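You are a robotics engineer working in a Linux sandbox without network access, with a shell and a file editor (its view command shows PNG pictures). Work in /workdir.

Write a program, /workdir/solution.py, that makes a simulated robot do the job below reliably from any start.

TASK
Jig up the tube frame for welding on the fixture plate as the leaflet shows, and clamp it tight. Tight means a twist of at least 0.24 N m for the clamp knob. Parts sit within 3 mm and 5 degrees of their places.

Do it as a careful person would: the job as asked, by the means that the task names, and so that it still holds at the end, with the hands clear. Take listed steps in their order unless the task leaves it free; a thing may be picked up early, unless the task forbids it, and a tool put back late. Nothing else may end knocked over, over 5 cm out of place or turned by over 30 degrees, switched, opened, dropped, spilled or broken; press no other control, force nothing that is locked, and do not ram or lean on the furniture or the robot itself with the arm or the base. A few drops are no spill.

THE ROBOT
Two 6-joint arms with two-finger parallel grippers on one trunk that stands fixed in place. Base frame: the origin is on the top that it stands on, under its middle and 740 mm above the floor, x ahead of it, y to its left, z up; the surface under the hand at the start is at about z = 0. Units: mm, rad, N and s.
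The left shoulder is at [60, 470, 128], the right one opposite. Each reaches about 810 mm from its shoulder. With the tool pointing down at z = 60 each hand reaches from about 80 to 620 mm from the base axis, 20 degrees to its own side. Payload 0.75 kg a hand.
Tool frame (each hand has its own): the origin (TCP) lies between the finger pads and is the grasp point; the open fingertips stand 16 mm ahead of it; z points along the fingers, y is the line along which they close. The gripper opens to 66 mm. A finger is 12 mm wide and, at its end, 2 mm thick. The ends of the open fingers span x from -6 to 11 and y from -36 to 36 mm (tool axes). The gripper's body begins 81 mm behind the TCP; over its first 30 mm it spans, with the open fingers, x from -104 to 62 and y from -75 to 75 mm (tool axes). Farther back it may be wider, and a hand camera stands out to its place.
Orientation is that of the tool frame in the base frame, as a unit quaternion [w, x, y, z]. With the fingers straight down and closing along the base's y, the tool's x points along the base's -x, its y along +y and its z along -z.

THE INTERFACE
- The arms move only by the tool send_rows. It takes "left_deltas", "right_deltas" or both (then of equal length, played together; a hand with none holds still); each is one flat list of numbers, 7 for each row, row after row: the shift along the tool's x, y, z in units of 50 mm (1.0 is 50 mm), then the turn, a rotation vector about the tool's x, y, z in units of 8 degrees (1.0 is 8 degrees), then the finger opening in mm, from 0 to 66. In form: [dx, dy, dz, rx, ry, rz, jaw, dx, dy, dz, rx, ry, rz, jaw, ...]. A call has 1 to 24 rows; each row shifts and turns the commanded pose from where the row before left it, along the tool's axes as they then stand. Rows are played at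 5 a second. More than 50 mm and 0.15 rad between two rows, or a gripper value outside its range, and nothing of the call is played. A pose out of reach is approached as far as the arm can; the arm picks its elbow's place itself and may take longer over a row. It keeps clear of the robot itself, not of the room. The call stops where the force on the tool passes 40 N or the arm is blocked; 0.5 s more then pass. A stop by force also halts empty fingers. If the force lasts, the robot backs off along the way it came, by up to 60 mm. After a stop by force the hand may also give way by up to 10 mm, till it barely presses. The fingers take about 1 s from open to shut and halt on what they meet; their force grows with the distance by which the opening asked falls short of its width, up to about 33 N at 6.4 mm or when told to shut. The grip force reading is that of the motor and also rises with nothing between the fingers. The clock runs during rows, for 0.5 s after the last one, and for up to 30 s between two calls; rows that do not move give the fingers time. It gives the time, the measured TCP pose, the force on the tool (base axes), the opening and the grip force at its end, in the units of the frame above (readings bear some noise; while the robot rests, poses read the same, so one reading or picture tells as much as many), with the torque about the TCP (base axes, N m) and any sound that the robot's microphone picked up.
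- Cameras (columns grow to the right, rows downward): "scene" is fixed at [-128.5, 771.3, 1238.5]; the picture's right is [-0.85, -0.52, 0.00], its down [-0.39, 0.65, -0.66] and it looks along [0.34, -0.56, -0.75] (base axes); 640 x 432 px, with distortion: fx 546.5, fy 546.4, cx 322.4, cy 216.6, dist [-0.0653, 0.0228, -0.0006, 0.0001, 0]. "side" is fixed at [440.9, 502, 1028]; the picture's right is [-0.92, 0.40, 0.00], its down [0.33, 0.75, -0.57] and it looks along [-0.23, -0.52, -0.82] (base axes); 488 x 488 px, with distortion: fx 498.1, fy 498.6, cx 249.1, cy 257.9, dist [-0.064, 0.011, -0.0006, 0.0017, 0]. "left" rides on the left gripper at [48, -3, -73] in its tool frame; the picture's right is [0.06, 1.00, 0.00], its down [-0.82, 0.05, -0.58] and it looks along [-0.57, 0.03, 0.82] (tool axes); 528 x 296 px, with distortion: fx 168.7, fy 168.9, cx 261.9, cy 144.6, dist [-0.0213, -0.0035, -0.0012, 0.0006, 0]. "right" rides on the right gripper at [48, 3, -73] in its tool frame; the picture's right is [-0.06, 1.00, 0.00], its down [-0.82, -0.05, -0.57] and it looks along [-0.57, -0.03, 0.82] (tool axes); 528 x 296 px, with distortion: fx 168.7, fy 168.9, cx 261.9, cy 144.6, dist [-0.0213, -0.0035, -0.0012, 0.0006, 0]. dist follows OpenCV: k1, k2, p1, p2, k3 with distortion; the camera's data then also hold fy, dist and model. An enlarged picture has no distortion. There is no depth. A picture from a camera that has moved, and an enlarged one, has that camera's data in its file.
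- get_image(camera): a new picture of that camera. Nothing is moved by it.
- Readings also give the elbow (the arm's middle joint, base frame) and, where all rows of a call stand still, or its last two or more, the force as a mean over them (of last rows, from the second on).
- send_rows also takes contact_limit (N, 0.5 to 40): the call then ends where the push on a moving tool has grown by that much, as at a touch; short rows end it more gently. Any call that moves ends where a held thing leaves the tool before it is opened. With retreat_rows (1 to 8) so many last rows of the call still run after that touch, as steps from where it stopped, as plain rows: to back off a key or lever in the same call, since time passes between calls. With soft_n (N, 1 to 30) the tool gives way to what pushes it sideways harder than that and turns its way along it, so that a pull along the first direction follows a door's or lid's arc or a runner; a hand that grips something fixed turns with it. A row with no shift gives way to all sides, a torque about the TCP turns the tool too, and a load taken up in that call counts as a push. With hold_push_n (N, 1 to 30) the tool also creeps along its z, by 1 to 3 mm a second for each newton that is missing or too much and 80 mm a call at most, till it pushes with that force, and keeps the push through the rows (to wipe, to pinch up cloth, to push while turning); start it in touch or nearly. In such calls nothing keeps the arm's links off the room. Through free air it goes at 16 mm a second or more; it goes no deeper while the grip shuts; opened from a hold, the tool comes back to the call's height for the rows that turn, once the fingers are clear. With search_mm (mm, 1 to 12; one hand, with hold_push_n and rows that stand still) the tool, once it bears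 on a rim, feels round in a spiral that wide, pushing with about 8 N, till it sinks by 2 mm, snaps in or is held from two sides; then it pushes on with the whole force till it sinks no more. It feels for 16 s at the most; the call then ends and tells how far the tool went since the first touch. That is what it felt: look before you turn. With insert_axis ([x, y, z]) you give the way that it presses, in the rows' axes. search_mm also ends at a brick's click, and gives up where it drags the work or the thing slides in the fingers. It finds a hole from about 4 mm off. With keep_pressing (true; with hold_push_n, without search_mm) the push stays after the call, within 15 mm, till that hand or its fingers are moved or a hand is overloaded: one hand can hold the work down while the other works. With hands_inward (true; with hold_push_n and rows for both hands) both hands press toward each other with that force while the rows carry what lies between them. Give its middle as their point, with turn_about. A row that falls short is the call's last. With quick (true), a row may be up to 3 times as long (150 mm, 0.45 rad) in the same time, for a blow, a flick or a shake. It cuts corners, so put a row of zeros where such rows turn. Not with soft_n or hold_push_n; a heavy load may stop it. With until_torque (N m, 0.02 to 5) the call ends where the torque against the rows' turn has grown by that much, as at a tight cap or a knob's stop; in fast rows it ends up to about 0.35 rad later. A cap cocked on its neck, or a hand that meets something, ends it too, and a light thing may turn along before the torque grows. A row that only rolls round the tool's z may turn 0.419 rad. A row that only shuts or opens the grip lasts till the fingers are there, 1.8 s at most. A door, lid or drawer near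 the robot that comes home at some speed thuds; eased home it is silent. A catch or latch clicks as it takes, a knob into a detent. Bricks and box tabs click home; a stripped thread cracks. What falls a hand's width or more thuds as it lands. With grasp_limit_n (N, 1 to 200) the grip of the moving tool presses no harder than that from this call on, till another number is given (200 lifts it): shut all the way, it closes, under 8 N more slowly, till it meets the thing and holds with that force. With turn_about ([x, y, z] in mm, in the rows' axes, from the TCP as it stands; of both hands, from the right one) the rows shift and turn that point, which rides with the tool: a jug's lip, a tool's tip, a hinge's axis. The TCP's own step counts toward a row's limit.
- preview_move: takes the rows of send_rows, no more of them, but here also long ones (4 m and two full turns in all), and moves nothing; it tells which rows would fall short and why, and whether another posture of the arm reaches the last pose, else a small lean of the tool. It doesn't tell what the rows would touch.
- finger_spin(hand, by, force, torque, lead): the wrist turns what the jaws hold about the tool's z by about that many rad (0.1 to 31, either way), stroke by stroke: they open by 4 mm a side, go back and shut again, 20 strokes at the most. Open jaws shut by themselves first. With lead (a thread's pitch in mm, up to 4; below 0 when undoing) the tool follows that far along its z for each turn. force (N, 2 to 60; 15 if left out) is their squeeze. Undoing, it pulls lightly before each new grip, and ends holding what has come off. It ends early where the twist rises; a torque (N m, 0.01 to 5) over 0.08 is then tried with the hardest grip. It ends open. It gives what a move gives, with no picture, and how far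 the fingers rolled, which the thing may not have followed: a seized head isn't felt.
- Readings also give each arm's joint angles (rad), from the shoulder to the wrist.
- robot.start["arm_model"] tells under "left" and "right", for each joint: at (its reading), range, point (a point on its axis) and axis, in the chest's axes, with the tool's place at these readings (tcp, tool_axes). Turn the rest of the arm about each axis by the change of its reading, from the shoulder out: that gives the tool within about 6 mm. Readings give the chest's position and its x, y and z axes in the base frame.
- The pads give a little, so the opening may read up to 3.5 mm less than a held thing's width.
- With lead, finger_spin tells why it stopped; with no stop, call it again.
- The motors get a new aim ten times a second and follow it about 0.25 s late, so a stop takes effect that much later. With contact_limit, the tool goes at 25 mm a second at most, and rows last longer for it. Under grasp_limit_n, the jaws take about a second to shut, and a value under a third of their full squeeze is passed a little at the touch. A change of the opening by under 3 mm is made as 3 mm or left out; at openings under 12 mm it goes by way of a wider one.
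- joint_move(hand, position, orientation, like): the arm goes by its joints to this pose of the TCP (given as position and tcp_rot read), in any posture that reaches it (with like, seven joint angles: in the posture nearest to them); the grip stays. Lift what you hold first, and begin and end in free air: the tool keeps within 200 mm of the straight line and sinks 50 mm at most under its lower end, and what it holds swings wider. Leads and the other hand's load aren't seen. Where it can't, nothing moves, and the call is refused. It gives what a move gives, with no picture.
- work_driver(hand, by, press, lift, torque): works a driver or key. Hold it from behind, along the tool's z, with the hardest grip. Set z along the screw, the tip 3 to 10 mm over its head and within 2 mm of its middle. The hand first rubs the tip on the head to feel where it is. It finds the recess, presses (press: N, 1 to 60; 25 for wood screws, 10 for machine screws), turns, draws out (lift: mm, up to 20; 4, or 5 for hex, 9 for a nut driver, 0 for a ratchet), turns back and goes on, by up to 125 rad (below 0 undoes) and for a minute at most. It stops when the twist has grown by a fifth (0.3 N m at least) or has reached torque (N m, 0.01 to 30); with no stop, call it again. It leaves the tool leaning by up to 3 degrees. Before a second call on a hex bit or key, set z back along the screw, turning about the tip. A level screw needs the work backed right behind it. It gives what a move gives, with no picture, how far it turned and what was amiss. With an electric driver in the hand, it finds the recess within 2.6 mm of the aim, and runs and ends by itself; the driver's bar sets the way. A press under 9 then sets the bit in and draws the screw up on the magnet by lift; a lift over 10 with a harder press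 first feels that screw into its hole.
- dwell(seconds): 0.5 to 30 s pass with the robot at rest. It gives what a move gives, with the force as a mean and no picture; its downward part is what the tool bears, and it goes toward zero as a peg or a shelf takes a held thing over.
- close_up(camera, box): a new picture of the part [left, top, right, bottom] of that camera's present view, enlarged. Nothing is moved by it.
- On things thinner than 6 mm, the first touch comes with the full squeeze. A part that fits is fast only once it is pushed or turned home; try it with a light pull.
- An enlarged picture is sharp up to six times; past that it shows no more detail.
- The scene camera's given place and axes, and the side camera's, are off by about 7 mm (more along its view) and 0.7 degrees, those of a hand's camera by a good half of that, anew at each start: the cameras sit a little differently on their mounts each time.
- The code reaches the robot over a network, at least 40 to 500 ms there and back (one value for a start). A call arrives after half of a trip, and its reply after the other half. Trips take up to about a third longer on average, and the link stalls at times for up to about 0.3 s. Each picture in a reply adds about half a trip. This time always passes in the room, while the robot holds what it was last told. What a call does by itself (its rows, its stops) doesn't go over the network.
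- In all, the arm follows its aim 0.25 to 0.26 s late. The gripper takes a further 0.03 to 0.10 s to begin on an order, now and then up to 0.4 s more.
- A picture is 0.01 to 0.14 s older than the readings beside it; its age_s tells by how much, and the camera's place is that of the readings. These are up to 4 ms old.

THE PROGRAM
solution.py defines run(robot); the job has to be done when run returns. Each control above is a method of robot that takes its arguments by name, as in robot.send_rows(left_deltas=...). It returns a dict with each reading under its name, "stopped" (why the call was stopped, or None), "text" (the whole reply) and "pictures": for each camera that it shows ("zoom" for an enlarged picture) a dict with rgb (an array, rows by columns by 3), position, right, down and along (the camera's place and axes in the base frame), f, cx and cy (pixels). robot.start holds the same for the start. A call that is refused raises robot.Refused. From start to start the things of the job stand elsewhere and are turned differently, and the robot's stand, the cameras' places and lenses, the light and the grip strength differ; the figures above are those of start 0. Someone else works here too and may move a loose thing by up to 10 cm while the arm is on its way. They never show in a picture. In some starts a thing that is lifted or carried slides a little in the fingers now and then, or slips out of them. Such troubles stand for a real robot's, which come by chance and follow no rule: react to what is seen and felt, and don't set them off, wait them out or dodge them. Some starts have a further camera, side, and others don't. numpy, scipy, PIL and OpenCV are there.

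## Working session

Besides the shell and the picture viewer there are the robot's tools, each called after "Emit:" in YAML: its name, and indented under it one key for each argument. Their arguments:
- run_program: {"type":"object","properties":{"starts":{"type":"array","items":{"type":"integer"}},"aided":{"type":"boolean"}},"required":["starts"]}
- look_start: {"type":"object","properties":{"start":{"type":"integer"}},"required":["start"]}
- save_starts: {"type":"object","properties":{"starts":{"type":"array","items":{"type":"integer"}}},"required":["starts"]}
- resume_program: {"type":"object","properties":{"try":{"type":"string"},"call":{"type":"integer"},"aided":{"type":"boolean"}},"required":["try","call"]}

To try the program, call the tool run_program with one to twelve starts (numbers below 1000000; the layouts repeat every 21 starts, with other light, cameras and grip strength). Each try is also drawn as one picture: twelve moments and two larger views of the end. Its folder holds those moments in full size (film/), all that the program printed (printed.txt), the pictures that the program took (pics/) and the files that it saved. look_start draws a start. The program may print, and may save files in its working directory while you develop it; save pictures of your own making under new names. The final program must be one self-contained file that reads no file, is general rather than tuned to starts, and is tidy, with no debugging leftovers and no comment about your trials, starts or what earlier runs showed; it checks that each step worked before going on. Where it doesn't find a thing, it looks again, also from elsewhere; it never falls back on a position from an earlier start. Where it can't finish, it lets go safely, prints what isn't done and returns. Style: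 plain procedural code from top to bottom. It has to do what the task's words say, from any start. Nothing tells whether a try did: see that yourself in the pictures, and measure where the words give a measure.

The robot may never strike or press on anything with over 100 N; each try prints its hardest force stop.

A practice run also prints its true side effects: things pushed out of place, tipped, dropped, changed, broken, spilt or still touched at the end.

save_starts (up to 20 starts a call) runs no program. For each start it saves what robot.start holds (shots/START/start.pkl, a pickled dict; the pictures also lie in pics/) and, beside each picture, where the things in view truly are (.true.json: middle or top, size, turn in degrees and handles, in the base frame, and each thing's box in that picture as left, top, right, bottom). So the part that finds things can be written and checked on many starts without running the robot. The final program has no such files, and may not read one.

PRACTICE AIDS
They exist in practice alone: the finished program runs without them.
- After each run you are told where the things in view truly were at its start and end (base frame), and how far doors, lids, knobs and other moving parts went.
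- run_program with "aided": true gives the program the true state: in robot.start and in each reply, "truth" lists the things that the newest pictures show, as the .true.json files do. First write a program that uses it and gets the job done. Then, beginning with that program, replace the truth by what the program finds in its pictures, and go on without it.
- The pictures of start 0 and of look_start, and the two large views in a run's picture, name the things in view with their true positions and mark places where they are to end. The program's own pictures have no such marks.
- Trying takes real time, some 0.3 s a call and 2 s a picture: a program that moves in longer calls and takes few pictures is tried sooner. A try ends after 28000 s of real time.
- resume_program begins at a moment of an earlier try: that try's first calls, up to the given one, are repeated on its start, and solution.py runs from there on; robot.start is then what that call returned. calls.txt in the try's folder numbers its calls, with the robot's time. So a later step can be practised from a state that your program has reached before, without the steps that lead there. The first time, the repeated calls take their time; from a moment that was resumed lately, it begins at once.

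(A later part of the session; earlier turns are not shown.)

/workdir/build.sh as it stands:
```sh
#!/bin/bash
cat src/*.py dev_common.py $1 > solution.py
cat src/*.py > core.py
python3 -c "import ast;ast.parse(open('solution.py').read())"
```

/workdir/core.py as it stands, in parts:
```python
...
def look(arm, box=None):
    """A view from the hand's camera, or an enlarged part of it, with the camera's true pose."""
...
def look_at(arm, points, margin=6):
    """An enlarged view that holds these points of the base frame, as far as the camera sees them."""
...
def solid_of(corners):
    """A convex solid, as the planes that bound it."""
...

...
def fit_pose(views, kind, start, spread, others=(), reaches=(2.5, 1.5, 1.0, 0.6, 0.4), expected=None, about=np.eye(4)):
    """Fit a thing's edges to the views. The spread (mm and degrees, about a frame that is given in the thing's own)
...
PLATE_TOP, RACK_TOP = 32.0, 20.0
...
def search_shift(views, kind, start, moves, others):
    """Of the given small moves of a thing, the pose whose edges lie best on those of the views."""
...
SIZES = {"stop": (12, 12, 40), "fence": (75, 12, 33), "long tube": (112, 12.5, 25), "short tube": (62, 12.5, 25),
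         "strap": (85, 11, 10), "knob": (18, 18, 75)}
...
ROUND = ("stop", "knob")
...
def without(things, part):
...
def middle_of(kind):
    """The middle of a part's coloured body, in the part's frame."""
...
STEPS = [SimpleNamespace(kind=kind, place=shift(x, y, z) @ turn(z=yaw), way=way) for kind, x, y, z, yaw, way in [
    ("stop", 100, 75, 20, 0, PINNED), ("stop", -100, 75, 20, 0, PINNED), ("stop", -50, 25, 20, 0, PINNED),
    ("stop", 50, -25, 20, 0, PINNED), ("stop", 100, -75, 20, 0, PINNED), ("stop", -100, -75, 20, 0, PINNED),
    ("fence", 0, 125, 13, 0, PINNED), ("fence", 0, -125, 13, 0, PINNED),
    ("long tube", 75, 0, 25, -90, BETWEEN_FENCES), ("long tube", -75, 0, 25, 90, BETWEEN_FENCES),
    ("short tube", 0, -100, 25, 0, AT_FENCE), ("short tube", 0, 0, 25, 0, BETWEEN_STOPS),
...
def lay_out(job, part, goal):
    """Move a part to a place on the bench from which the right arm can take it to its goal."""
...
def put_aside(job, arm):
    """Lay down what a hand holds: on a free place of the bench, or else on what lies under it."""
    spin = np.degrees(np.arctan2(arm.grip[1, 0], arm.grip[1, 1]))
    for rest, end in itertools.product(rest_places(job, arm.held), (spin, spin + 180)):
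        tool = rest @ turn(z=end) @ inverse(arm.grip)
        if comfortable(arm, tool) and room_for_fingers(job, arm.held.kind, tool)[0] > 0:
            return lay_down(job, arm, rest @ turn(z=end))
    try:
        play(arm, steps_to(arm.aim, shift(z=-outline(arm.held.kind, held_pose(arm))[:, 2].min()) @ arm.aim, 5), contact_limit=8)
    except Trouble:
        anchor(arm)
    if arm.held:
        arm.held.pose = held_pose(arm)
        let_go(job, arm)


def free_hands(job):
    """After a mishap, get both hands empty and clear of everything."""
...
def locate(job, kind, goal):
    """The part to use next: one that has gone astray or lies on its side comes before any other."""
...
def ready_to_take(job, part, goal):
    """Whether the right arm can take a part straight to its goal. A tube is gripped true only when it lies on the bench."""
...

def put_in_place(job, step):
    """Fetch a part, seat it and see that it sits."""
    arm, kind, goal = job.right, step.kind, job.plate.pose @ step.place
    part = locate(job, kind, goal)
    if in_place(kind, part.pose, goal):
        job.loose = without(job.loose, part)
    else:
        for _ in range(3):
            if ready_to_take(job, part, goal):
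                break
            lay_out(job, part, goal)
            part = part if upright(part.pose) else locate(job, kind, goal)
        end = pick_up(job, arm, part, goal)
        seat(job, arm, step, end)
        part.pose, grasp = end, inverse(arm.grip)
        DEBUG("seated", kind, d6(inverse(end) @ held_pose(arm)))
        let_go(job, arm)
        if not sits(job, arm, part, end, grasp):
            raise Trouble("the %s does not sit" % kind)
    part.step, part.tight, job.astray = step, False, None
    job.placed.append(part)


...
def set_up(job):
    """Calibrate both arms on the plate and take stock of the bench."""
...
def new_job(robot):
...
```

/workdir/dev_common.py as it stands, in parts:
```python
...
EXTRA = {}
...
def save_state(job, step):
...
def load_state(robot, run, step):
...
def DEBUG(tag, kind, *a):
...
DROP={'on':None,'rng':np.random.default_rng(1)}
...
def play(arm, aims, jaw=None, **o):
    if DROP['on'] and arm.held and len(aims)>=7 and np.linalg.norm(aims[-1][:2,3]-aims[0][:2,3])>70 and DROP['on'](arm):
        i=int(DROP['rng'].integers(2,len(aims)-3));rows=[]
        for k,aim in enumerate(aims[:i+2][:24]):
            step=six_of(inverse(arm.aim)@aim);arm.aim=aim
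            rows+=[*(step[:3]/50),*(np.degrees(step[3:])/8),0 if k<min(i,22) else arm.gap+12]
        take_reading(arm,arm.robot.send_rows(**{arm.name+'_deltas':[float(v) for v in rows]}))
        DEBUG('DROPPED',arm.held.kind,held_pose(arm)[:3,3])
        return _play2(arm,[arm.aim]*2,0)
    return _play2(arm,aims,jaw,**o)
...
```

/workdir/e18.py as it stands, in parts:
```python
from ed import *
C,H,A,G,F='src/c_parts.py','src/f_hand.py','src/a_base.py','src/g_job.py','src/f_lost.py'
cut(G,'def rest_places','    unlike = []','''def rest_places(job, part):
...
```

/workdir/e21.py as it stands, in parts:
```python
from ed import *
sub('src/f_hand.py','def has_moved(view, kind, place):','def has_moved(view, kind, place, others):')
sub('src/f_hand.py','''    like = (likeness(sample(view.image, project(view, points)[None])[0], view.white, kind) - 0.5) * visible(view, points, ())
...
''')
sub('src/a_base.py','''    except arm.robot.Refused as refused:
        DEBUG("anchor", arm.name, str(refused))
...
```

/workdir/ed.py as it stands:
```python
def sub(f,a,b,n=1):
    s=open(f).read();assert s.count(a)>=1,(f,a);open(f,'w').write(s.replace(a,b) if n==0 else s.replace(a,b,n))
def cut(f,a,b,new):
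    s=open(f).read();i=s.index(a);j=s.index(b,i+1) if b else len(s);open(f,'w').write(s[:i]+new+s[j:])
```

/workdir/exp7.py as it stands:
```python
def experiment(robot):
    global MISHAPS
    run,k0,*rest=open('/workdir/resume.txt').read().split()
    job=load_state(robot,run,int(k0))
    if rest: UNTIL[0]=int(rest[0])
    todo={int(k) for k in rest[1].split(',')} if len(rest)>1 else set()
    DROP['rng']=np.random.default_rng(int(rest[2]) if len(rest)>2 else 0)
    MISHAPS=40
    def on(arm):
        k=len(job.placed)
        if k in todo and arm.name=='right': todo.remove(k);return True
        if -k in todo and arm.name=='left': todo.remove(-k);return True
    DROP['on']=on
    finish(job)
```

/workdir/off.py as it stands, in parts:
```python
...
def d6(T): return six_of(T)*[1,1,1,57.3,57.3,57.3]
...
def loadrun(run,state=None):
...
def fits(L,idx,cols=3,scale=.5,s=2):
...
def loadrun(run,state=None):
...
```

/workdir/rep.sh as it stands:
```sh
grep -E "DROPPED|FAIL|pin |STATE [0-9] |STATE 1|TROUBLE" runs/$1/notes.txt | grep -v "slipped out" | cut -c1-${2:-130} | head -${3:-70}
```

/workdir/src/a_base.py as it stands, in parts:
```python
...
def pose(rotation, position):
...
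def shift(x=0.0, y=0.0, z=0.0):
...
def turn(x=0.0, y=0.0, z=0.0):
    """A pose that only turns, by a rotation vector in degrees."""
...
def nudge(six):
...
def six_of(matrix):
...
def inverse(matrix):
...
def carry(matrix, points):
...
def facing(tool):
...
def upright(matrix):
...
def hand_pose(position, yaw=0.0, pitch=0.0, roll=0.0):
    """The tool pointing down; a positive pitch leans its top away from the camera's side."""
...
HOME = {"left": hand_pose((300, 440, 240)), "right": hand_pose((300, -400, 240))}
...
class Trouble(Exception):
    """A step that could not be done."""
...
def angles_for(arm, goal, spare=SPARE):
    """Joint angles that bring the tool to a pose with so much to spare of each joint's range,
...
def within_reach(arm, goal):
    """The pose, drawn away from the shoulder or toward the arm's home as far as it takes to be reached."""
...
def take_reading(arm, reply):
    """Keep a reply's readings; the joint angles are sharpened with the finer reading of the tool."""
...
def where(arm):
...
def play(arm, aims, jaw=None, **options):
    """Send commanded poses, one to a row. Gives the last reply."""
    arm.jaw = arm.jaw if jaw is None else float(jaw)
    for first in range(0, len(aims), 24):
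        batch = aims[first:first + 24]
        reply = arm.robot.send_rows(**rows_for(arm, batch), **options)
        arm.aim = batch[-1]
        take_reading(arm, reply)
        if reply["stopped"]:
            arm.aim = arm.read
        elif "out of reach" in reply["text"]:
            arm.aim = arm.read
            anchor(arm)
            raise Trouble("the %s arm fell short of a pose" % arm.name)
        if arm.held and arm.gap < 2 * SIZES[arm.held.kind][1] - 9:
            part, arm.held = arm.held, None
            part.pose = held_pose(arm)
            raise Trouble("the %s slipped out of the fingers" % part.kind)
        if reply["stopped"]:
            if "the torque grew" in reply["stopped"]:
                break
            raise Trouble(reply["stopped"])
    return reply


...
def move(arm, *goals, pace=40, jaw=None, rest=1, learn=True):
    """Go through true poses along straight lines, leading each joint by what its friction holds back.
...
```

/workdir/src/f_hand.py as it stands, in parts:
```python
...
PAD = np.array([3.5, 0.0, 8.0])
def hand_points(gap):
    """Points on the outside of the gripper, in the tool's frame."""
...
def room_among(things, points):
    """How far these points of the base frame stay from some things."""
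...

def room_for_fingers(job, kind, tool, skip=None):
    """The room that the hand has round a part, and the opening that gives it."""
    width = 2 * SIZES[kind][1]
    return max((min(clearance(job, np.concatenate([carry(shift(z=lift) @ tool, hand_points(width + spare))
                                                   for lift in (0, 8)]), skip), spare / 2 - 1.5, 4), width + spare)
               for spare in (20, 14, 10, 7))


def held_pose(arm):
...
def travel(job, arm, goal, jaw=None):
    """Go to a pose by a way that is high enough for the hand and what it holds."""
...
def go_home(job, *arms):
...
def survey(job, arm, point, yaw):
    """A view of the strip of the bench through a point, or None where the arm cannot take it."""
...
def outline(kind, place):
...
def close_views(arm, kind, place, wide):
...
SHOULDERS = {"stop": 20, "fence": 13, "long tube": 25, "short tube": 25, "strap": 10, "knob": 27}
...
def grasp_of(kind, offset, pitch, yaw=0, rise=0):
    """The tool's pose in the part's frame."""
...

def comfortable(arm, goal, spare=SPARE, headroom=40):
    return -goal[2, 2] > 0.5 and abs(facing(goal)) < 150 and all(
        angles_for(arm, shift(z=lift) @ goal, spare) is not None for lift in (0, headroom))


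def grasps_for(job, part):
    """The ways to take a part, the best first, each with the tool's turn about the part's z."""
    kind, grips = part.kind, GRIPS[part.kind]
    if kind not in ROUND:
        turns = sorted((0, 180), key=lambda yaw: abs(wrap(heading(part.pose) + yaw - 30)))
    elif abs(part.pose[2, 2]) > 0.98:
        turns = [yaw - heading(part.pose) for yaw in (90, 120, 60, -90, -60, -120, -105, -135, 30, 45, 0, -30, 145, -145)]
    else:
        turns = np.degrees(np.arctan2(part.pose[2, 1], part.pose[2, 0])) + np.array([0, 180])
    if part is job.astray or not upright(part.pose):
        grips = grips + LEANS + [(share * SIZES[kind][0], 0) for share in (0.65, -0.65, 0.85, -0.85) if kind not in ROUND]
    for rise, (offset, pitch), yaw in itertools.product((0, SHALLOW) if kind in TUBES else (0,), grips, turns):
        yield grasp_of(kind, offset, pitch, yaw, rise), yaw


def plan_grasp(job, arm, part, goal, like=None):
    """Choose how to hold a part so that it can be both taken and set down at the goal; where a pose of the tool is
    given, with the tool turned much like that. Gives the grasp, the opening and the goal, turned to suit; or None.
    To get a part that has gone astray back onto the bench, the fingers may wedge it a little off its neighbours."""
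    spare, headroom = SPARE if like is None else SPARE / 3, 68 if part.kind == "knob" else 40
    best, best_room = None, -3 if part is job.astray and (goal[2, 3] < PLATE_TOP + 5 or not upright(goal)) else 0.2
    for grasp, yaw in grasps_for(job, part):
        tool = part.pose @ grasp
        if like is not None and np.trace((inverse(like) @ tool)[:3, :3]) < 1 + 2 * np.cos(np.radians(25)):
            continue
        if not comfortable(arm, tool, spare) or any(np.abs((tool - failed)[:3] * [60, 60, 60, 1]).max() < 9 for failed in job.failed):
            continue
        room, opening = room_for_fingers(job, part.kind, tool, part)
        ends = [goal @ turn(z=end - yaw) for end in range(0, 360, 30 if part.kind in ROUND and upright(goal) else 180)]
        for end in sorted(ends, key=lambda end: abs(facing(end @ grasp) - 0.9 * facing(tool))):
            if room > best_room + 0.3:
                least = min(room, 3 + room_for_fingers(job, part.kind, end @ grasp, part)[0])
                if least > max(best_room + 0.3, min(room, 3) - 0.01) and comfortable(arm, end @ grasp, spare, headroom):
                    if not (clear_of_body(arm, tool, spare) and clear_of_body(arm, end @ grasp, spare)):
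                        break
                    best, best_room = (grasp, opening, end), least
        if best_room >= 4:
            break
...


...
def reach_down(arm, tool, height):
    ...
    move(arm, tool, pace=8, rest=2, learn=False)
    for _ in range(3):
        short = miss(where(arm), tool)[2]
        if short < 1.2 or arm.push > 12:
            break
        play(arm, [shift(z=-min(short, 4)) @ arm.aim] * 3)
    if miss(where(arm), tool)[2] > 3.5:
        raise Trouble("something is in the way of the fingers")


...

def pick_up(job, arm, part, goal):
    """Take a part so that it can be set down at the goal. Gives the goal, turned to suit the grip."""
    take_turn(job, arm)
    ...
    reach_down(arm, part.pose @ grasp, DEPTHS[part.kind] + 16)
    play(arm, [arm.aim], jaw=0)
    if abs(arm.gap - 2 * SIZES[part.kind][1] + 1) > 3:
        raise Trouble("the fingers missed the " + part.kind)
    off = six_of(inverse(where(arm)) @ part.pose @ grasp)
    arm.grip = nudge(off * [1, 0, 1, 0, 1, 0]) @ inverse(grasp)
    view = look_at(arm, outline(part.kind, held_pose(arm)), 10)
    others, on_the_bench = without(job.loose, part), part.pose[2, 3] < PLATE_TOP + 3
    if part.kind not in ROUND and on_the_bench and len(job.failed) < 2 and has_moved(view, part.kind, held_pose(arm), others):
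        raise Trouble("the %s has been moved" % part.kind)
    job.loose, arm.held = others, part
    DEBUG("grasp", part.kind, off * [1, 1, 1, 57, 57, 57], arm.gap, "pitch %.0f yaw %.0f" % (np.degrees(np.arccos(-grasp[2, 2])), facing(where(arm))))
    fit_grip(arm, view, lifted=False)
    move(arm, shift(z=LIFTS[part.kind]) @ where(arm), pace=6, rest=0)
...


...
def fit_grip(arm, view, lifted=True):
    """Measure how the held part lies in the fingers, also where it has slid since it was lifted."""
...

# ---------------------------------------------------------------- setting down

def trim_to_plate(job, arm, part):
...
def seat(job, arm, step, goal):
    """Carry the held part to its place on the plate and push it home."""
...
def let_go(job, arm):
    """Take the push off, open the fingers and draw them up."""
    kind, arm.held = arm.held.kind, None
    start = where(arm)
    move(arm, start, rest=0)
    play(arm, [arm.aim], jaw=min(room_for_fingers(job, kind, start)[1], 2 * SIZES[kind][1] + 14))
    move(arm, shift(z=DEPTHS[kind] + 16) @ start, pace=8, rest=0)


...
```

```bash
cd /workdir && cp -r src src_037 && cat > e22.py <<'EOF'
from ed import *
sub('src/a_base.py','arm.gap < 2 * SIZES[arm.held.kind][1] - 9:','arm.gap < span(arm.held.kind, inverse(arm.grip)) - 9:')
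F='src/f_hand.py'
sub(F,'''def room_for_fingers(job, kind, tool, skip=None):
    """The room that the hand has round a part, and the opening that gives it."""
    width = 2 * SIZES[kind][1]
''','''def span(kind, grasp):
    """How wide a part is between the fingers."""
    return SHOULDERS[kind] if abs(grasp[2, 1]) > 0.7 else 2 * SIZES[kind][1]


def room_for_fingers(job, width, tool, skip=None):
    """The room that the hand has round a part of this width, and the opening that gives it."""
''')
sub(F,'''        room, opening = room_for_fingers(job, part.kind, tool, part)
''','''        width = span(part.kind, grasp)
        room, opening = room_for_fingers(job, width, tool, part)
''')
sub(F,'room_for_fingers(job, part.kind, end @ grasp, part)','room_for_fingers(job, width, end @ grasp, part)')
sub(F,'''    kind, arm.held = arm.held.kind, None
    start = where(arm)
    move(arm, start, rest=0)
    play(arm, [arm.aim], jaw=min(room_for_fingers(job, kind, start)[1], 2 * SIZES[kind][1] + 14))
''','''    kind, arm.held = arm.held.kind, None
    start, width = where(arm), span(kind, inverse(arm.grip))
    move(arm, start, rest=0)
    play(arm, [arm.aim], jaw=min(room_for_fingers(job, width, start)[1], width + 14))
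''')
sub('src/g_job.py','room_for_fingers(job, arm.held.kind, tool)[0] > 0','room_for_fingers(job, 2 * SIZES[arm.held.kind][1], tool)[0] > 0')
sub(F,'''    play(arm, [arm.aim], jaw=0)
    if abs(arm.gap - 2 * SIZES[part.kind][1] + 1) > 3:
        raise Trouble("the fingers missed the " + part.kind)
    off = six_of(inverse(where(arm)) @ part.pose @ grasp)
    arm.grip = nudge(off * [1, 0, 1, 0, 1, 0]) @ inverse(grasp)
    view = look_at(arm, outline(part.kind, held_pose(arm)), 10)
    others, on_the_bench = without(job.loose, part), part.pose[2, 3] < PLATE_TOP + 3
''','''    view = shut_on(arm, part, grasp)
    others, on_the_bench = without(job.loose, part), upright(part.pose) and part.pose[2, 3] < PLATE_TOP + 3
''')
sub(F,'''    DEBUG("grasp", part.kind, off * [1, 1, 1, 57, 57, 57], arm.gap, "pitch %.0f yaw %.0f" % (np.degrees(np.arccos(-grasp[2, 2])), facing(where(arm))))
''','')
sub(F,'''def pick_up(job, arm, part, goal):
''','''def shut_on(arm, part, grasp):
    """Shut the fingers on a part and reckon how it lies in them. Gives a view of it."""
    play(arm, [arm.aim], jaw=0)
    if abs(arm.gap - span(part.kind, grasp) + 1) > 3:
        raise Trouble("the fingers missed the " + part.kind)
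    off = six_of(inverse(where(arm)) @ part.pose @ grasp)
    DEBUG("grasp", part.kind, off * [1, 1, 1, 57, 57, 57], arm.gap, "pitch %.0f yaw %.0f" % (np.degrees(np.arccos(-grasp[2, 2])), facing(where(arm))))
    arm.grip = nudge(off * [1, 0, 1, 0, 1, 0]) @ inverse(grasp)
    return look_at(arm, outline(part.kind, held_pose(arm)), 10)


def pick_up(job, arm, part, goal):
''')
sub(F,'''def comfortable(arm''','''def toppled(part):
    """The quarter turns about its length, in degrees, by which a bar has rolled off its foot."""
    return 0 if part.kind in ROUND else round(np.arctan2(-part.pose[2, 1], part.pose[2, 2]) / (np.pi / 2)) % 4 * 90


def face_of(kind, rolled):
    """The frame that takes the place of a bar's top when it has rolled by so many degrees."""
    if not rolled:
        return np.eye(4)
    return middle_of(kind) @ turn(x=rolled) @ shift(z=SIZES[kind][1] - 3 if rolled % 180 else SHOULDERS[kind] / 2)


def comfortable(arm''')
sub(F,'''        turns = np.degrees(np.arctan2(part.pose[2, 1], part.pose[2, 0])) + np.array([0, 180])
    if part is job.astray or not upright(part.pose):
''','''        turns = np.degrees(np.arctan2(part.pose[2, 1], part.pose[2, 0])) + np.array([0, 180])
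    if toppled(part):
        grips = list(itertools.product((18, -18, 8, -8, 26, -26), (0, 20, -20, 40, -40)))
    elif part is job.astray or not upright(part.pose):
''')
sub(F,'''        yield grasp_of(kind, offset, pitch, yaw, rise), yaw
''','''        yield face_of(kind, toppled(part)) @ grasp_of(kind, offset, pitch, yaw, rise), yaw
    if kind in ROUND and abs(part.pose[2, 2]) < 0.5:
        for aside, (offset, pitch), yaw in itertools.product((20, -20, 38, -38), grips, turns):
            yield grasp_of(kind, offset, pitch, yaw + aside), yaw + aside
''')
sub(F,'''# ---------------------------------------------------------------- setting down
''','''# ---------------------------------------------------------------- passing from hand to hand

def meeting_place(job, grasps):
    """A pose in the air between the arms in which each can hold a part with its grasp, and draw back from it."""
    left, right = [carry(grasps[name], [0, 0, -150]) - grasps[name][:3, 3] for name in ("left", "right")]
    up, across = [way / np.linalg.norm(way) for way in (left + right, left - right)]
    level = pose(np.array([np.cross(across, up), across, up]), 0)
    for yaw, lean in itertools.product((0, 20, -20, 40, -40, 55, -55), (0, 15, -15)):
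        place = shift(300, 0, 170) @ turn(z=yaw) @ turn(y=lean) @ level
        if all(comfortable(getattr(job, name), place @ grasp @ shift(z=back)) for name, grasp in grasps.items() for back in (0, -70)):
            return place
    raise Trouble("the hands cannot meet")


def hand_over(job, giver, taker, grasp):
    """Pass the held part to the other hand, which takes it with this grasp."""
    part = giver.held
    travel(job, giver, meeting_place(job, {giver.name: inverse(giver.grip), taker.name: grasp}) @ inverse(giver.grip))
    fit_grip(giver, look_at(giver, outline(part.kind, held_pose(giver)), 10))
    part.pose = held_pose(giver)
    move(taker, part.pose @ grasp @ shift(z=-70), jaw=span(part.kind, grasp) + 24, rest=2)
    views = close_views(taker, part.kind, part.pose, look(taker))
    moves = [shift(*step) for step in itertools.product(np.arange(-6, 6.1, 1.5), repeat=3)]
    fit = fit_pose(views, part.kind, search_shift(views, part.kind, part.pose, moves, ()), np.array([2, 2, 2, 1, 1, 1]))
    DEBUG("meet", part.kind, fit, views, d6(inverse(part.pose) @ fit.pose))
    part.pose = fit.pose
    move(taker, part.pose @ grasp @ shift(z=-25), pace=12, rest=2)
    move(taker, part.pose @ grasp, pace=8, rest=2, learn=False)
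    shut_on(taker, part, grasp)
    giver.held, taker.held = None, part
    play(giver, [giver.aim], jaw=giver.gap + 24)
    move(giver, where(giver) @ shift(z=-70), pace=12, rest=0)
    move(giver, HOME[giver.name])
    fit_grip(taker, look_at(taker, outline(part.kind, held_pose(taker)), 10))


def set_upright(job, part):
    """Take a toppled bar and pass it to the left hand and back, each time by a face that is nearer to its top."""
    go_home(job)
    on_its_back = toppled(part) == 180
    pick_up(job, job.right, part, shift(z=30) @ part.pose)
    if carry(inverse(job.right.grip), PAD)[0] > 0:
        job.right.grip = job.right.grip @ turn(z=180)
    hand_over(job, job.right, job.left, face_of(part.kind, 90 * on_its_back) @ grasp_of(part.kind, 26, 15 if on_its_back else 45, 180))
    hand_over(job, job.left, job.right, grasp_of(part.kind, 18, 22))


# ---------------------------------------------------------------- setting down
''')
sub('src/g_job.py','''        for _ in range(3):
            if ready_to_take(job, part, goal):
                break
            lay_out(job, part, goal)
            part = part if upright(part.pose) else locate(job, kind, goal)
        end = pick_up(job, arm, part, goal)
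        seat(job, arm, step, end)
''','''        part, end = fetch(job, part, goal)
        seat(job, arm, step, end)
''')
sub('src/g_job.py','''def put_in_place(job, step):
''','''def fetch(job, part, goal):
    """Get a part into the right hand so that it can be seated. Gives the part and its goal, turned to suit the grip."""
    if toppled(part):
        set_upright(job, part)
        return part, goal
    for _ in range(3):
        if ready_to_take(job, part, goal):
            break
        lay_out(job, part, goal)
        part = part if upright(part.pose) else locate(job, part.kind, goal)
    return part, pick_up(job, job.right, part, goal)


def put_in_place(job, step):
''')
EOF
python3 e22.py && ./build.sh exp7.py && cat > an48.py <<'EOF'
from off import *
import core
D,L,job=loadrun('037_start17',6)
kind='fence'
def dense(gap):
    P=hand_points(gap);n=len(P)//2;f=P[:n-11];b=P[n-11:n]
    return [f,f*[1,-1,1],np.r_[b,b*[1,-1,1]]]
def dist(A,B):
    out=[]
    for a,ga,b,gb in ((A,48,B,24),(B,48,A,24)):
        S=[SimpleNamespace(pose=b,solids=[solid_of(p) for p in dense(gb)])]
        rng=np.random.default_rng(0);pts=[]
        for p in dense(ga):
            h=ConvexHull(p);t=p[h.simplices];pts.append((rng.dirichlet((.5,.5,.5),(len(t),60))[...,None]*t[:,None]).sum(2).reshape(-1,3))
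        out.append(room_among(S,carry(a,np.concatenate(pts))))
    return min(out)
for rolled in (90,270,180):
    row=[]
    for (o,p),yaw in itertools.product(itertools.product((18,-8,26),(0,20,-20,40,-40)),(0,180)):
        g=face_of(kind,rolled)@grasp_of(kind,o,p,yaw)
        if carry(g,PAD)[0]>0: g=turn(z=180)@g
        back=rolled==180
        l=face_of(kind,90*back)@grasp_of(kind,26,15 if back else 45,180);r=grasp_of(kind,18,22)
        try: m=meeting_place(job,{'right':g,'left':l});s='%.0f'%dist(g,l)
        except Trouble: s='X'
        row.append('%d,%d,%d:%s'%(o,p,yaw,s))
    print(rolled,' '.join(row))
    m=meeting_place(job,{'right':r,'left':l});print(' second',dist(r,l),angles_for(job.right,m@r),angles_for(job.left,m@l))
EOF
python3 an48.py
```

```text
90 18,0,0:-9 18,0,180:-12 18,20,0:-11 18,20,180:-10 18,-20,0:-11 18,-20,180:-11 18,40,0:-11 18,40,180:-11 18,-40,0:-14 18,-40,180:-14 -8,0,0:-10 -8,0,180:X -8,20,0:-11 -8,20,180:X -8,-20,0:-10 -8,-20,180:X -8,40,0:-11 -8,40,180:X -8,-40,0:-9 -8,-40,180:X 26,0,0:-10 26,0,180:-9 26,20,0:-10 26,20,180:-10 26,-20,0:-11 26,-20,180:-11 26,40,0:-10 26,40,180:-12 26,-40,0:-15 26,-40,180:-16
 second -14.82098481554182 [0.99 0.3  1.44 0.33 0.92 2.45] [0.95 0.37 1.36 0.47 0.99 2.39]
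270 18,0,0:-12 18,0,180:-9 18,20,0:-10 18,20,180:-11 18,-20,0:-11 18,-20,180:-11 18,40,0:-11 18,40,180:-11 18,-40,0:-14 18,-40,180:-14 -8,0,0:X -8,0,180:-10 -8,20,0:X -8,20,180:-11 -8,-20,0:X -8,-20,180:-10 -8,40,0:X -8,40,180:-11 -8,-40,0:X -8,-40,180:-9 26,0,0:-9 26,0,180:-10 26,20,0:-10 26,20,180:-10 26,-20,0:-11 26,-20,180:-11 26,40,0:-12 26,40,180:-10 26,-40,0:-16 26,-40,180:-15
 second -14.82098481554182 [0.99 0.3  1.44 0.33 0.92 2.45] [0.95 0.37 1.36 0.47 0.99 2.39]
180 18,0,0:-1 18,0,180:-1 18,20,0:-6 18,20,180:-6 18,-20,0:7 18,-20,180:7 18,40,0:-8 18,40,180:-8 18,-40,0:11 18,-40,180:11 -8,0,0:X -8,0,180:X -8,20,0:X -8,20,180:X -8,-20,0:X -8,-20,180:X -8,40,0:X -8,40,180:X -8,-40,0:-9 -8,-40,180:-9 26,0,0:4 26,0,180:4 26,20,0:-4 26,20,180:-4 26,-20,0:14 26,-20,180:14 26,40,0:-9 26,40,180:-9 26,-40,0:18 26,-40,180:18
 second -7.278546334191207 [ 1.15  0.15  1.79 -0.56  0.43 -1.11] [0.77 0.46 1.3  0.92 1.43 0.31]
```

```bash
cd /workdir && python3 - <<'EOF'
from ed import *
sub('an48.py',"grasp_of(kind,26,15 if back else 45,180);r=grasp_of(kind,18,22)","grasp_of(kind,-28,15 if back else 40);r=grasp_of(kind,-20,26,180)")
sub('an48.py',"(18,-8,26),(0,20,-20,40,-40)","(18,-18,26),(0,20,-20,35,-35)")
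EOF
python3 an48.py
```

```text
90 18,0,0:19 18,0,180:X 18,20,0:9 18,20,180:X 18,-20,0:28 18,-20,180:X 18,35,0:-2 18,35,180:X 18,-35,0:30 18,-35,180:X -18,0,0:21 -18,0,180:21 -18,20,0:28 -18,20,180:28 -18,-20,0:11 -18,-20,180:11 -18,35,0:X -18,35,180:29 -18,-35,0:2 -18,-35,180:1 26,0,0:27 26,0,180:X 26,20,0:15 26,20,180:X 26,-20,0:36 26,-20,180:X 26,35,0:-4 26,35,180:X 26,-35,0:38 26,-35,180:X
 second 22.926372154605346 [0.95 0.2  1.59 0.37 0.89 2.37] [0.88 0.23 1.55 0.51 0.99 2.3 ]
270 18,0,0:X 18,0,180:19 18,20,0:X 18,20,180:9 18,-20,0:X 18,-20,180:28 18,35,0:X 18,35,180:-2 18,-35,0:X 18,-35,180:30 -18,0,0:21 -18,0,180:21 -18,20,0:28 -18,20,180:28 -18,-20,0:11 -18,-20,180:11 -18,35,0:29 -18,35,180:X -18,-35,0:1 -18,-35,180:2 26,0,0:X 26,0,180:27 26,20,0:X 26,20,180:15 26,-20,0:X 26,-20,180:36 26,35,0:X 26,35,180:-4 26,-35,0:X 26,-35,180:38
 second 22.926372154605346 [0.95 0.2  1.59 0.37 0.89 2.37] [0.88 0.23 1.55 0.51 0.99 2.3 ]
180 18,0,0:17 18,0,180:17 18,20,0:2 18,20,180:2 18,-20,0:30 18,-20,180:30 18,35,0:-7 18,35,180:-7 18,-35,0:28 18,-35,180:28 -18,0,0:19 -18,0,180:19 -18,20,0:28 -18,20,180:28 -18,-20,0:5 -18,-20,180:5 -18,35,0:X -18,35,180:X -18,-35,0:-5 -18,-35,180:-5 26,0,0:23 26,0,180:23 26,20,0:8 26,20,180:8 26,-20,0:36 26,-20,180:36 26,35,0:-4 26,35,180:-4 26,-35,0:35 26,-35,180:35
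 second 29.21164848894786 [ 1.14  0.08  1.86 -0.57  0.41  2.51] [0.71 0.47 1.31 0.93 1.45 2.59]
```

```bash
cd /workdir && python3 - <<'EOF'
from ed import *
F='src/f_hand.py'
sub(F,"list(itertools.product((18, -18, 8, -8, 26, -26), (0, 20, -20, 40, -40)))","[(-20, 0), (-20, 20), (-26, 0), (-26, 20), (-26, -18), (-12, 20)]")
sub(F,"grasp_of(part.kind, 26, 15 if on_its_back else 45, 180)","grasp_of(part.kind, -28, 15 if on_its_back else 40)")
sub(F,"grasp_of(part.kind, 18, 22)","grasp_of(part.kind, -20, 26, 180)")
sub('an48.py',"itertools.product((18,-18,26),(0,20,-20,35,-35))","[(-20, 0), (-20, 20), (-26, 0), (-26, 20), (-26, -18), (-12, 20)]")
sub('dev_common.py',"i=int(DROP['rng'].integers(2,len(aims)-3))","i=int(DROP['rng'].integers(2,min(8,len(aims)-3)))")
EOF
./build.sh exp7.py; python3 an48.py; grep -E "STATE (6|7|15|16) " runs/037_start17/notes.txt runs/037_start19/notes.txt runs/037_start23/notes.txt; ./rep.sh 034_start8 | head -8; echo "037_start19 6 8 6,7 1" > resume.txt
```

```text
90 -20,0,0:23 -20,0,180:23 -20,20,0:30 -20,20,180:30 -26,0,0:28 -26,0,180:28 -26,20,0:36 -26,20,180:36 -26,-18,0:19 -26,-18,180:18 -12,20,0:22 -12,20,180:22
 second 22.926372154605346 [0.95 0.2  1.59 0.37 0.89 2.37] [0.88 0.23 1.55 0.51 0.99 2.3 ]
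270 -20,0,0:23 -20,0,180:23 -20,20,0:30 -20,20,180:30 -26,0,0:28 -26,0,180:28 -26,20,0:36 -26,20,180:36 -26,-18,0:18 -26,-18,180:19 -12,20,0:22 -12,20,180:22
 second 22.926372154605346 [0.95 0.2  1.59 0.37 0.89 2.37] [0.88 0.23 1.55 0.51 0.99 2.3 ]
180 -20,0,0:21 -20,0,180:21 -20,20,0:30 -20,20,180:30 -26,0,0:26 -26,0,180:26 -26,20,0:34 -26,20,180:34 -26,-18,0:12 -26,-18,180:12 -12,20,0:22 -12,20,180:22
 second 29.21164848894786 [ 1.14  0.08  1.86 -0.57  0.41  2.51] [0.71 0.47 1.31 0.93 1.45 2.59]
runs/037_start17/notes.txt:122 STATE 6 call 194
runs/037_start17/notes.txt:138 STATE 7 call 220
runs/037_start17/notes.txt:342 STATE 15 call 512
runs/037_start17/notes.txt:400 STATE 16 call 586
runs/037_start19/notes.txt:129 STATE 6 call 198
runs/037_start19/notes.txt:145 STATE 7 call 224
runs/037_start19/notes.txt:334 STATE 15 call 483
runs/037_start19/notes.txt:392 STATE 16 call 560
runs/037_start23/notes.txt:127 STATE 6 call 196
runs/037_start23/notes.txt:143 STATE 7 call 222
runs/037_start23/notes.txt:332 STATE 15 call 484
runs/037_start23/notes.txt:389 STATE 16 call 557
1 STATE 6 call 202
8 DROPPED fence [299.9 -119.6 109.5]
13 pin fence sh1.00 n286 #7 [269.5 -192.5 41.4] [-0.0 -53.7 -19.2] 49.4
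14 FAIL fence there is no way to take the fence call 231
18 pin fence sh0.96 n381 #12 [268.3 -193.3 41.2] [-0.0 -54.3 -17.5] 49.4
19 FAIL fence there is no way to take the fence call 243
23 pin fence sh0.95 n378 #17 [268.1 -193.5 41.3] [0.0 -54.2 -17.7] 49.4
24 FAIL fence there is no way to take the fence call 255
```

Emit:
resume_program:
  try: "037_start19"
  call: 198

```text
start 19: the program ran to its end; ended at 488 s after 82 calls; force stops 0; side effects: none; picture: runs/038_start19/film.png
truly, at the start (base frame, mm): round stop middle [377.0, -400.0, 23.0], turned -87.0 degrees; round stop middle [379.0, -457.0, 23.0], turned -87.0 degrees; round stop middle [382.0, -514.0, 23.0], turned -87.0 degrees; round stop middle [432.0, -398.0, 23.0], turned -87.0 degrees; round stop middle [434.0, -455.0, 23.0], turned -87.0 degrees; round stop middle [437.0, -512.0, 23.0], turned -87.0 degrees; fence bar middle [257.0, -406.0, 20.0], turned -87.0 degrees; fence bar middle [260.0, -463.0, 20.0], turned -87.0 degrees; long tube middle [295.0, -5.0, 13.0], turned 0.0 degrees; long tube middle [270.0, 49.0, 13.0], turned 6.0 degrees; short tube middle [232.0, 111.0, 13.0], turned -8.0 degrees; short tube middle [454.0, 138.0, 13.0], turned 27.0 degrees; short tube middle [342.0, 213.0, 13.0], turned 4.0 degrees; clamp strap middle [456.0, -24.0, 5.0], turned -87.0 degrees; clamp strap middle [474.0, -214.0, 5.0], turned -90.0 degrees; clamp knob middle [217.0, -528.0, 41.0], turned -87.0 degrees
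truly, at the end (base frame, mm): round stop middle [200.0, -125.0, 35.0], turned -88.0 degrees; round stop middle [250.0, -175.0, 35.0], turned -88.0 degrees; round stop middle [200.0, -275.0, 35.0], turned -88.0 degrees; round stop middle [400.0, -125.0, 35.0], turned -88.0 degrees; round stop middle [350.0, -225.0, 35.0], turned -88.0 degrees; round stop middle [400.0, -275.0, 35.0], turned -88.0 degrees; fence bar middle [262.0, -362.0, 14.0], turned -90.0 degrees; fence bar middle [260.0, -463.0, 20.0], turned -87.0 degrees; long tube middle [295.0, -5.0, 13.0], turned 0.0 degrees; long tube middle [270.0, 49.0, 13.0], turned 6.0 degrees; short tube middle [232.0, 111.0, 13.0], turned -8.0 degrees; short tube middle [454.0, 138.0, 13.0], turned 27.0 degrees; short tube middle [342.0, 213.0, 13.0], turned 4.0 degrees; clamp strap middle [456.0, -24.0, 5.0], turned -87.0 degrees; clamp strap middle [474.0, -214.0, 5.0], turned -90.0 degrees; clamp knob middle [217.0, -528.0, 41.0], turned -87.0 degrees
Mishap: the fence slipped out of the fingers.
Mishap: there is no way to take the fence.
Mishap: there is no way to take the fence.
Mishap: there is no way to take the fence.
Mishap: there is no way to take the fence.
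Mishap: there is no way to take the fence.
stuck
```

```bash
cd /workdir && ./rep.sh 038_start19 | head -5; cat > an49.py <<'EOF'
from off import *
import sys
D,L,job=loadrun(sys.argv[1])
idx=[i for i,v in enumerate(L) if getattr(v,'fits',None) and v.fits[-1][0]==sys.argv[2]]
idx=[i for i in idx if L[i].call>=int(sys.argv[3])][:int(sys.argv[4])]
fits(L,idx,cols=3,scale=.5)
EOF
python3 an49.py 038_start19 fence 9 3
```

```text
1 STATE 6 call 202
7 DROPPED fence [262.5 -309.1 114.0]
12 pin fence sh0.70 n379 #7 [252.3 -371.5 19.1] [0.9 -5.4 56.7] -1.5
13 FAIL fence there is no way to take the fence call 231
17 pin fence sh0.78 n419 #12 [252.8 -371.2 18.6] [0.6 -6.6 56.6] -1.3
```

View /workdir/v/a.png

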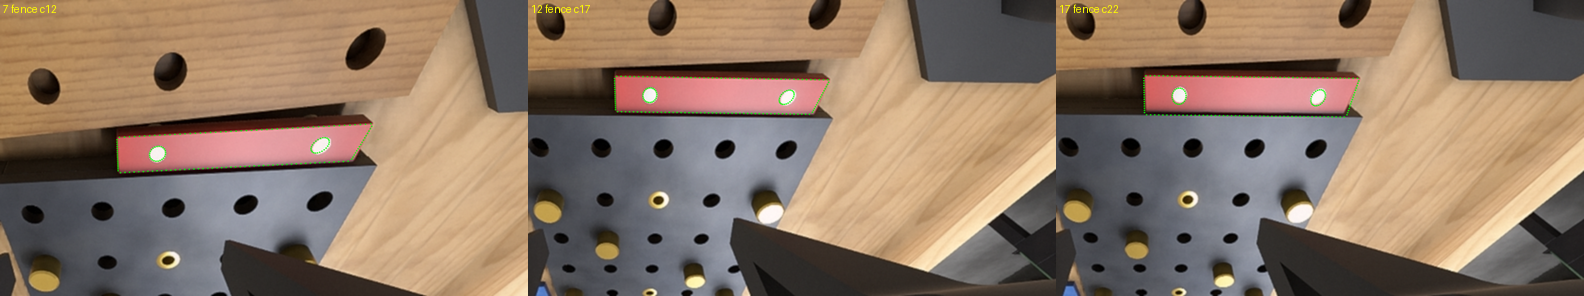

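```bash
cd /workdir && cat > exp13.py <<'EOF'
def experiment(robot):
    global play
    run,seed=open('/workdir/resume.txt').read().split()
    job=load_state(robot,run,0);arm=job.right;rng=np.random.default_rng(int(seed));out=[]
    for k in (15,16,6,7,0,1,2,3,4,5):
        step=STEPS[k];goal=job.plate.pose@step.place
        parts=[p for p in job.loose if p.kind==step.kind]
        if not parts: continue
        part=min(parts,key=lambda p:np.linalg.norm(p.pose[:2,3]-goal[:2,3]))
        try:
            end=pick_up(job,arm,part,goal);rec=[];keep_=play
            play=lambda a,aims,jaw=None,**o:rec.extend(aims)
            travel(job,arm,within_reach(arm,shift(z=28+step.way[0][2])@end@inverse(arm.grip)));play=keep_
            i=int(rng.integers(0,6));rows=[]
            for j,aim in enumerate(rec[:i+2]):
                s=six_of(inverse(arm.aim)@aim);arm.aim=aim
                rows+=[*(s[:3]/50),*(np.degrees(s[3:])/8),0 if j<i else arm.gap+12]
            take_reading(arm,robot.send_rows(right_deltas=[float(v) for v in rows]));arm.held=None;arm.jaw=50
            play(arm,[shift(z=d)@arm.aim for d in (20,40,40,40,40,40)]);out.append((step.kind,i))
        except Trouble as t:
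            print(step.kind,t);job.loose=without(job.loose,part);arm.held=None;free_hands(job)
        job.astray=None;job.failed=[]
    go_home(job);travel(job,arm,hand_pose((300,-300,300)))
    robot.dwell(seconds=10)
    v=survey(job,arm,(330,-430),90);T=robot.last['truth'];EXTRA['truth']=T;save_state(job,60)
    print(' '.join('%s%d'%(a[0],b) for a,b in out))
    print('; '.join('%s %d %d %d t%d'%(t['name'].split()[-1 if 'fence' not in t['name'] else 0],*t['centre'],t['tilt']) for t in T if t['name'] in ('round stop','fence bar','clamp knob')))
EOF
./build.sh exp13.py; grep -E "STATE 0 " runs/03[67]*/notes.txt | cut -c6-; echo "037_start19 1" > resume.txt
```

```text
036_start10/notes.txt:23 STATE 0 call 48
036_start11/notes.txt:23 STATE 0 call 48
036_start12/notes.txt:23 STATE 0 call 48
036_start13/notes.txt:23 STATE 0 call 48
036_start7/notes.txt:23 STATE 0 call 48
036_start9/notes.txt:23 STATE 0 call 48
037_start16/notes.txt:23 STATE 0 call 50
037_start17/notes.txt:23 STATE 0 call 50
037_start18/notes.txt:23 STATE 0 call 50
037_start19/notes.txt:23 STATE 0 call 50
037_start21/notes.txt:23 STATE 0 call 50
037_start22/notes.txt:23 STATE 0 call 50
037_start23/notes.txt:23 STATE 0 call 50
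037_start25/notes.txt:23 STATE 0 call 50
```

```bash
cd /workdir && python3 - <<'EOF'
from ed import *
sub('exp13.py',"""    run,seed=open('/workdir/resume.txt').read().split()
    job=load_state(robot,run,0);arm=job.right;rng=np.random.default_rng(int(seed));out=[]""","""    job=new_job(robot);set_up(job);arm=job.right;rng=np.random.default_rng(int(abs(job.plate.pose[0,3])*1000));out=[]""")
EOF
./build.sh exp13.py
```

```text
(no output)
```

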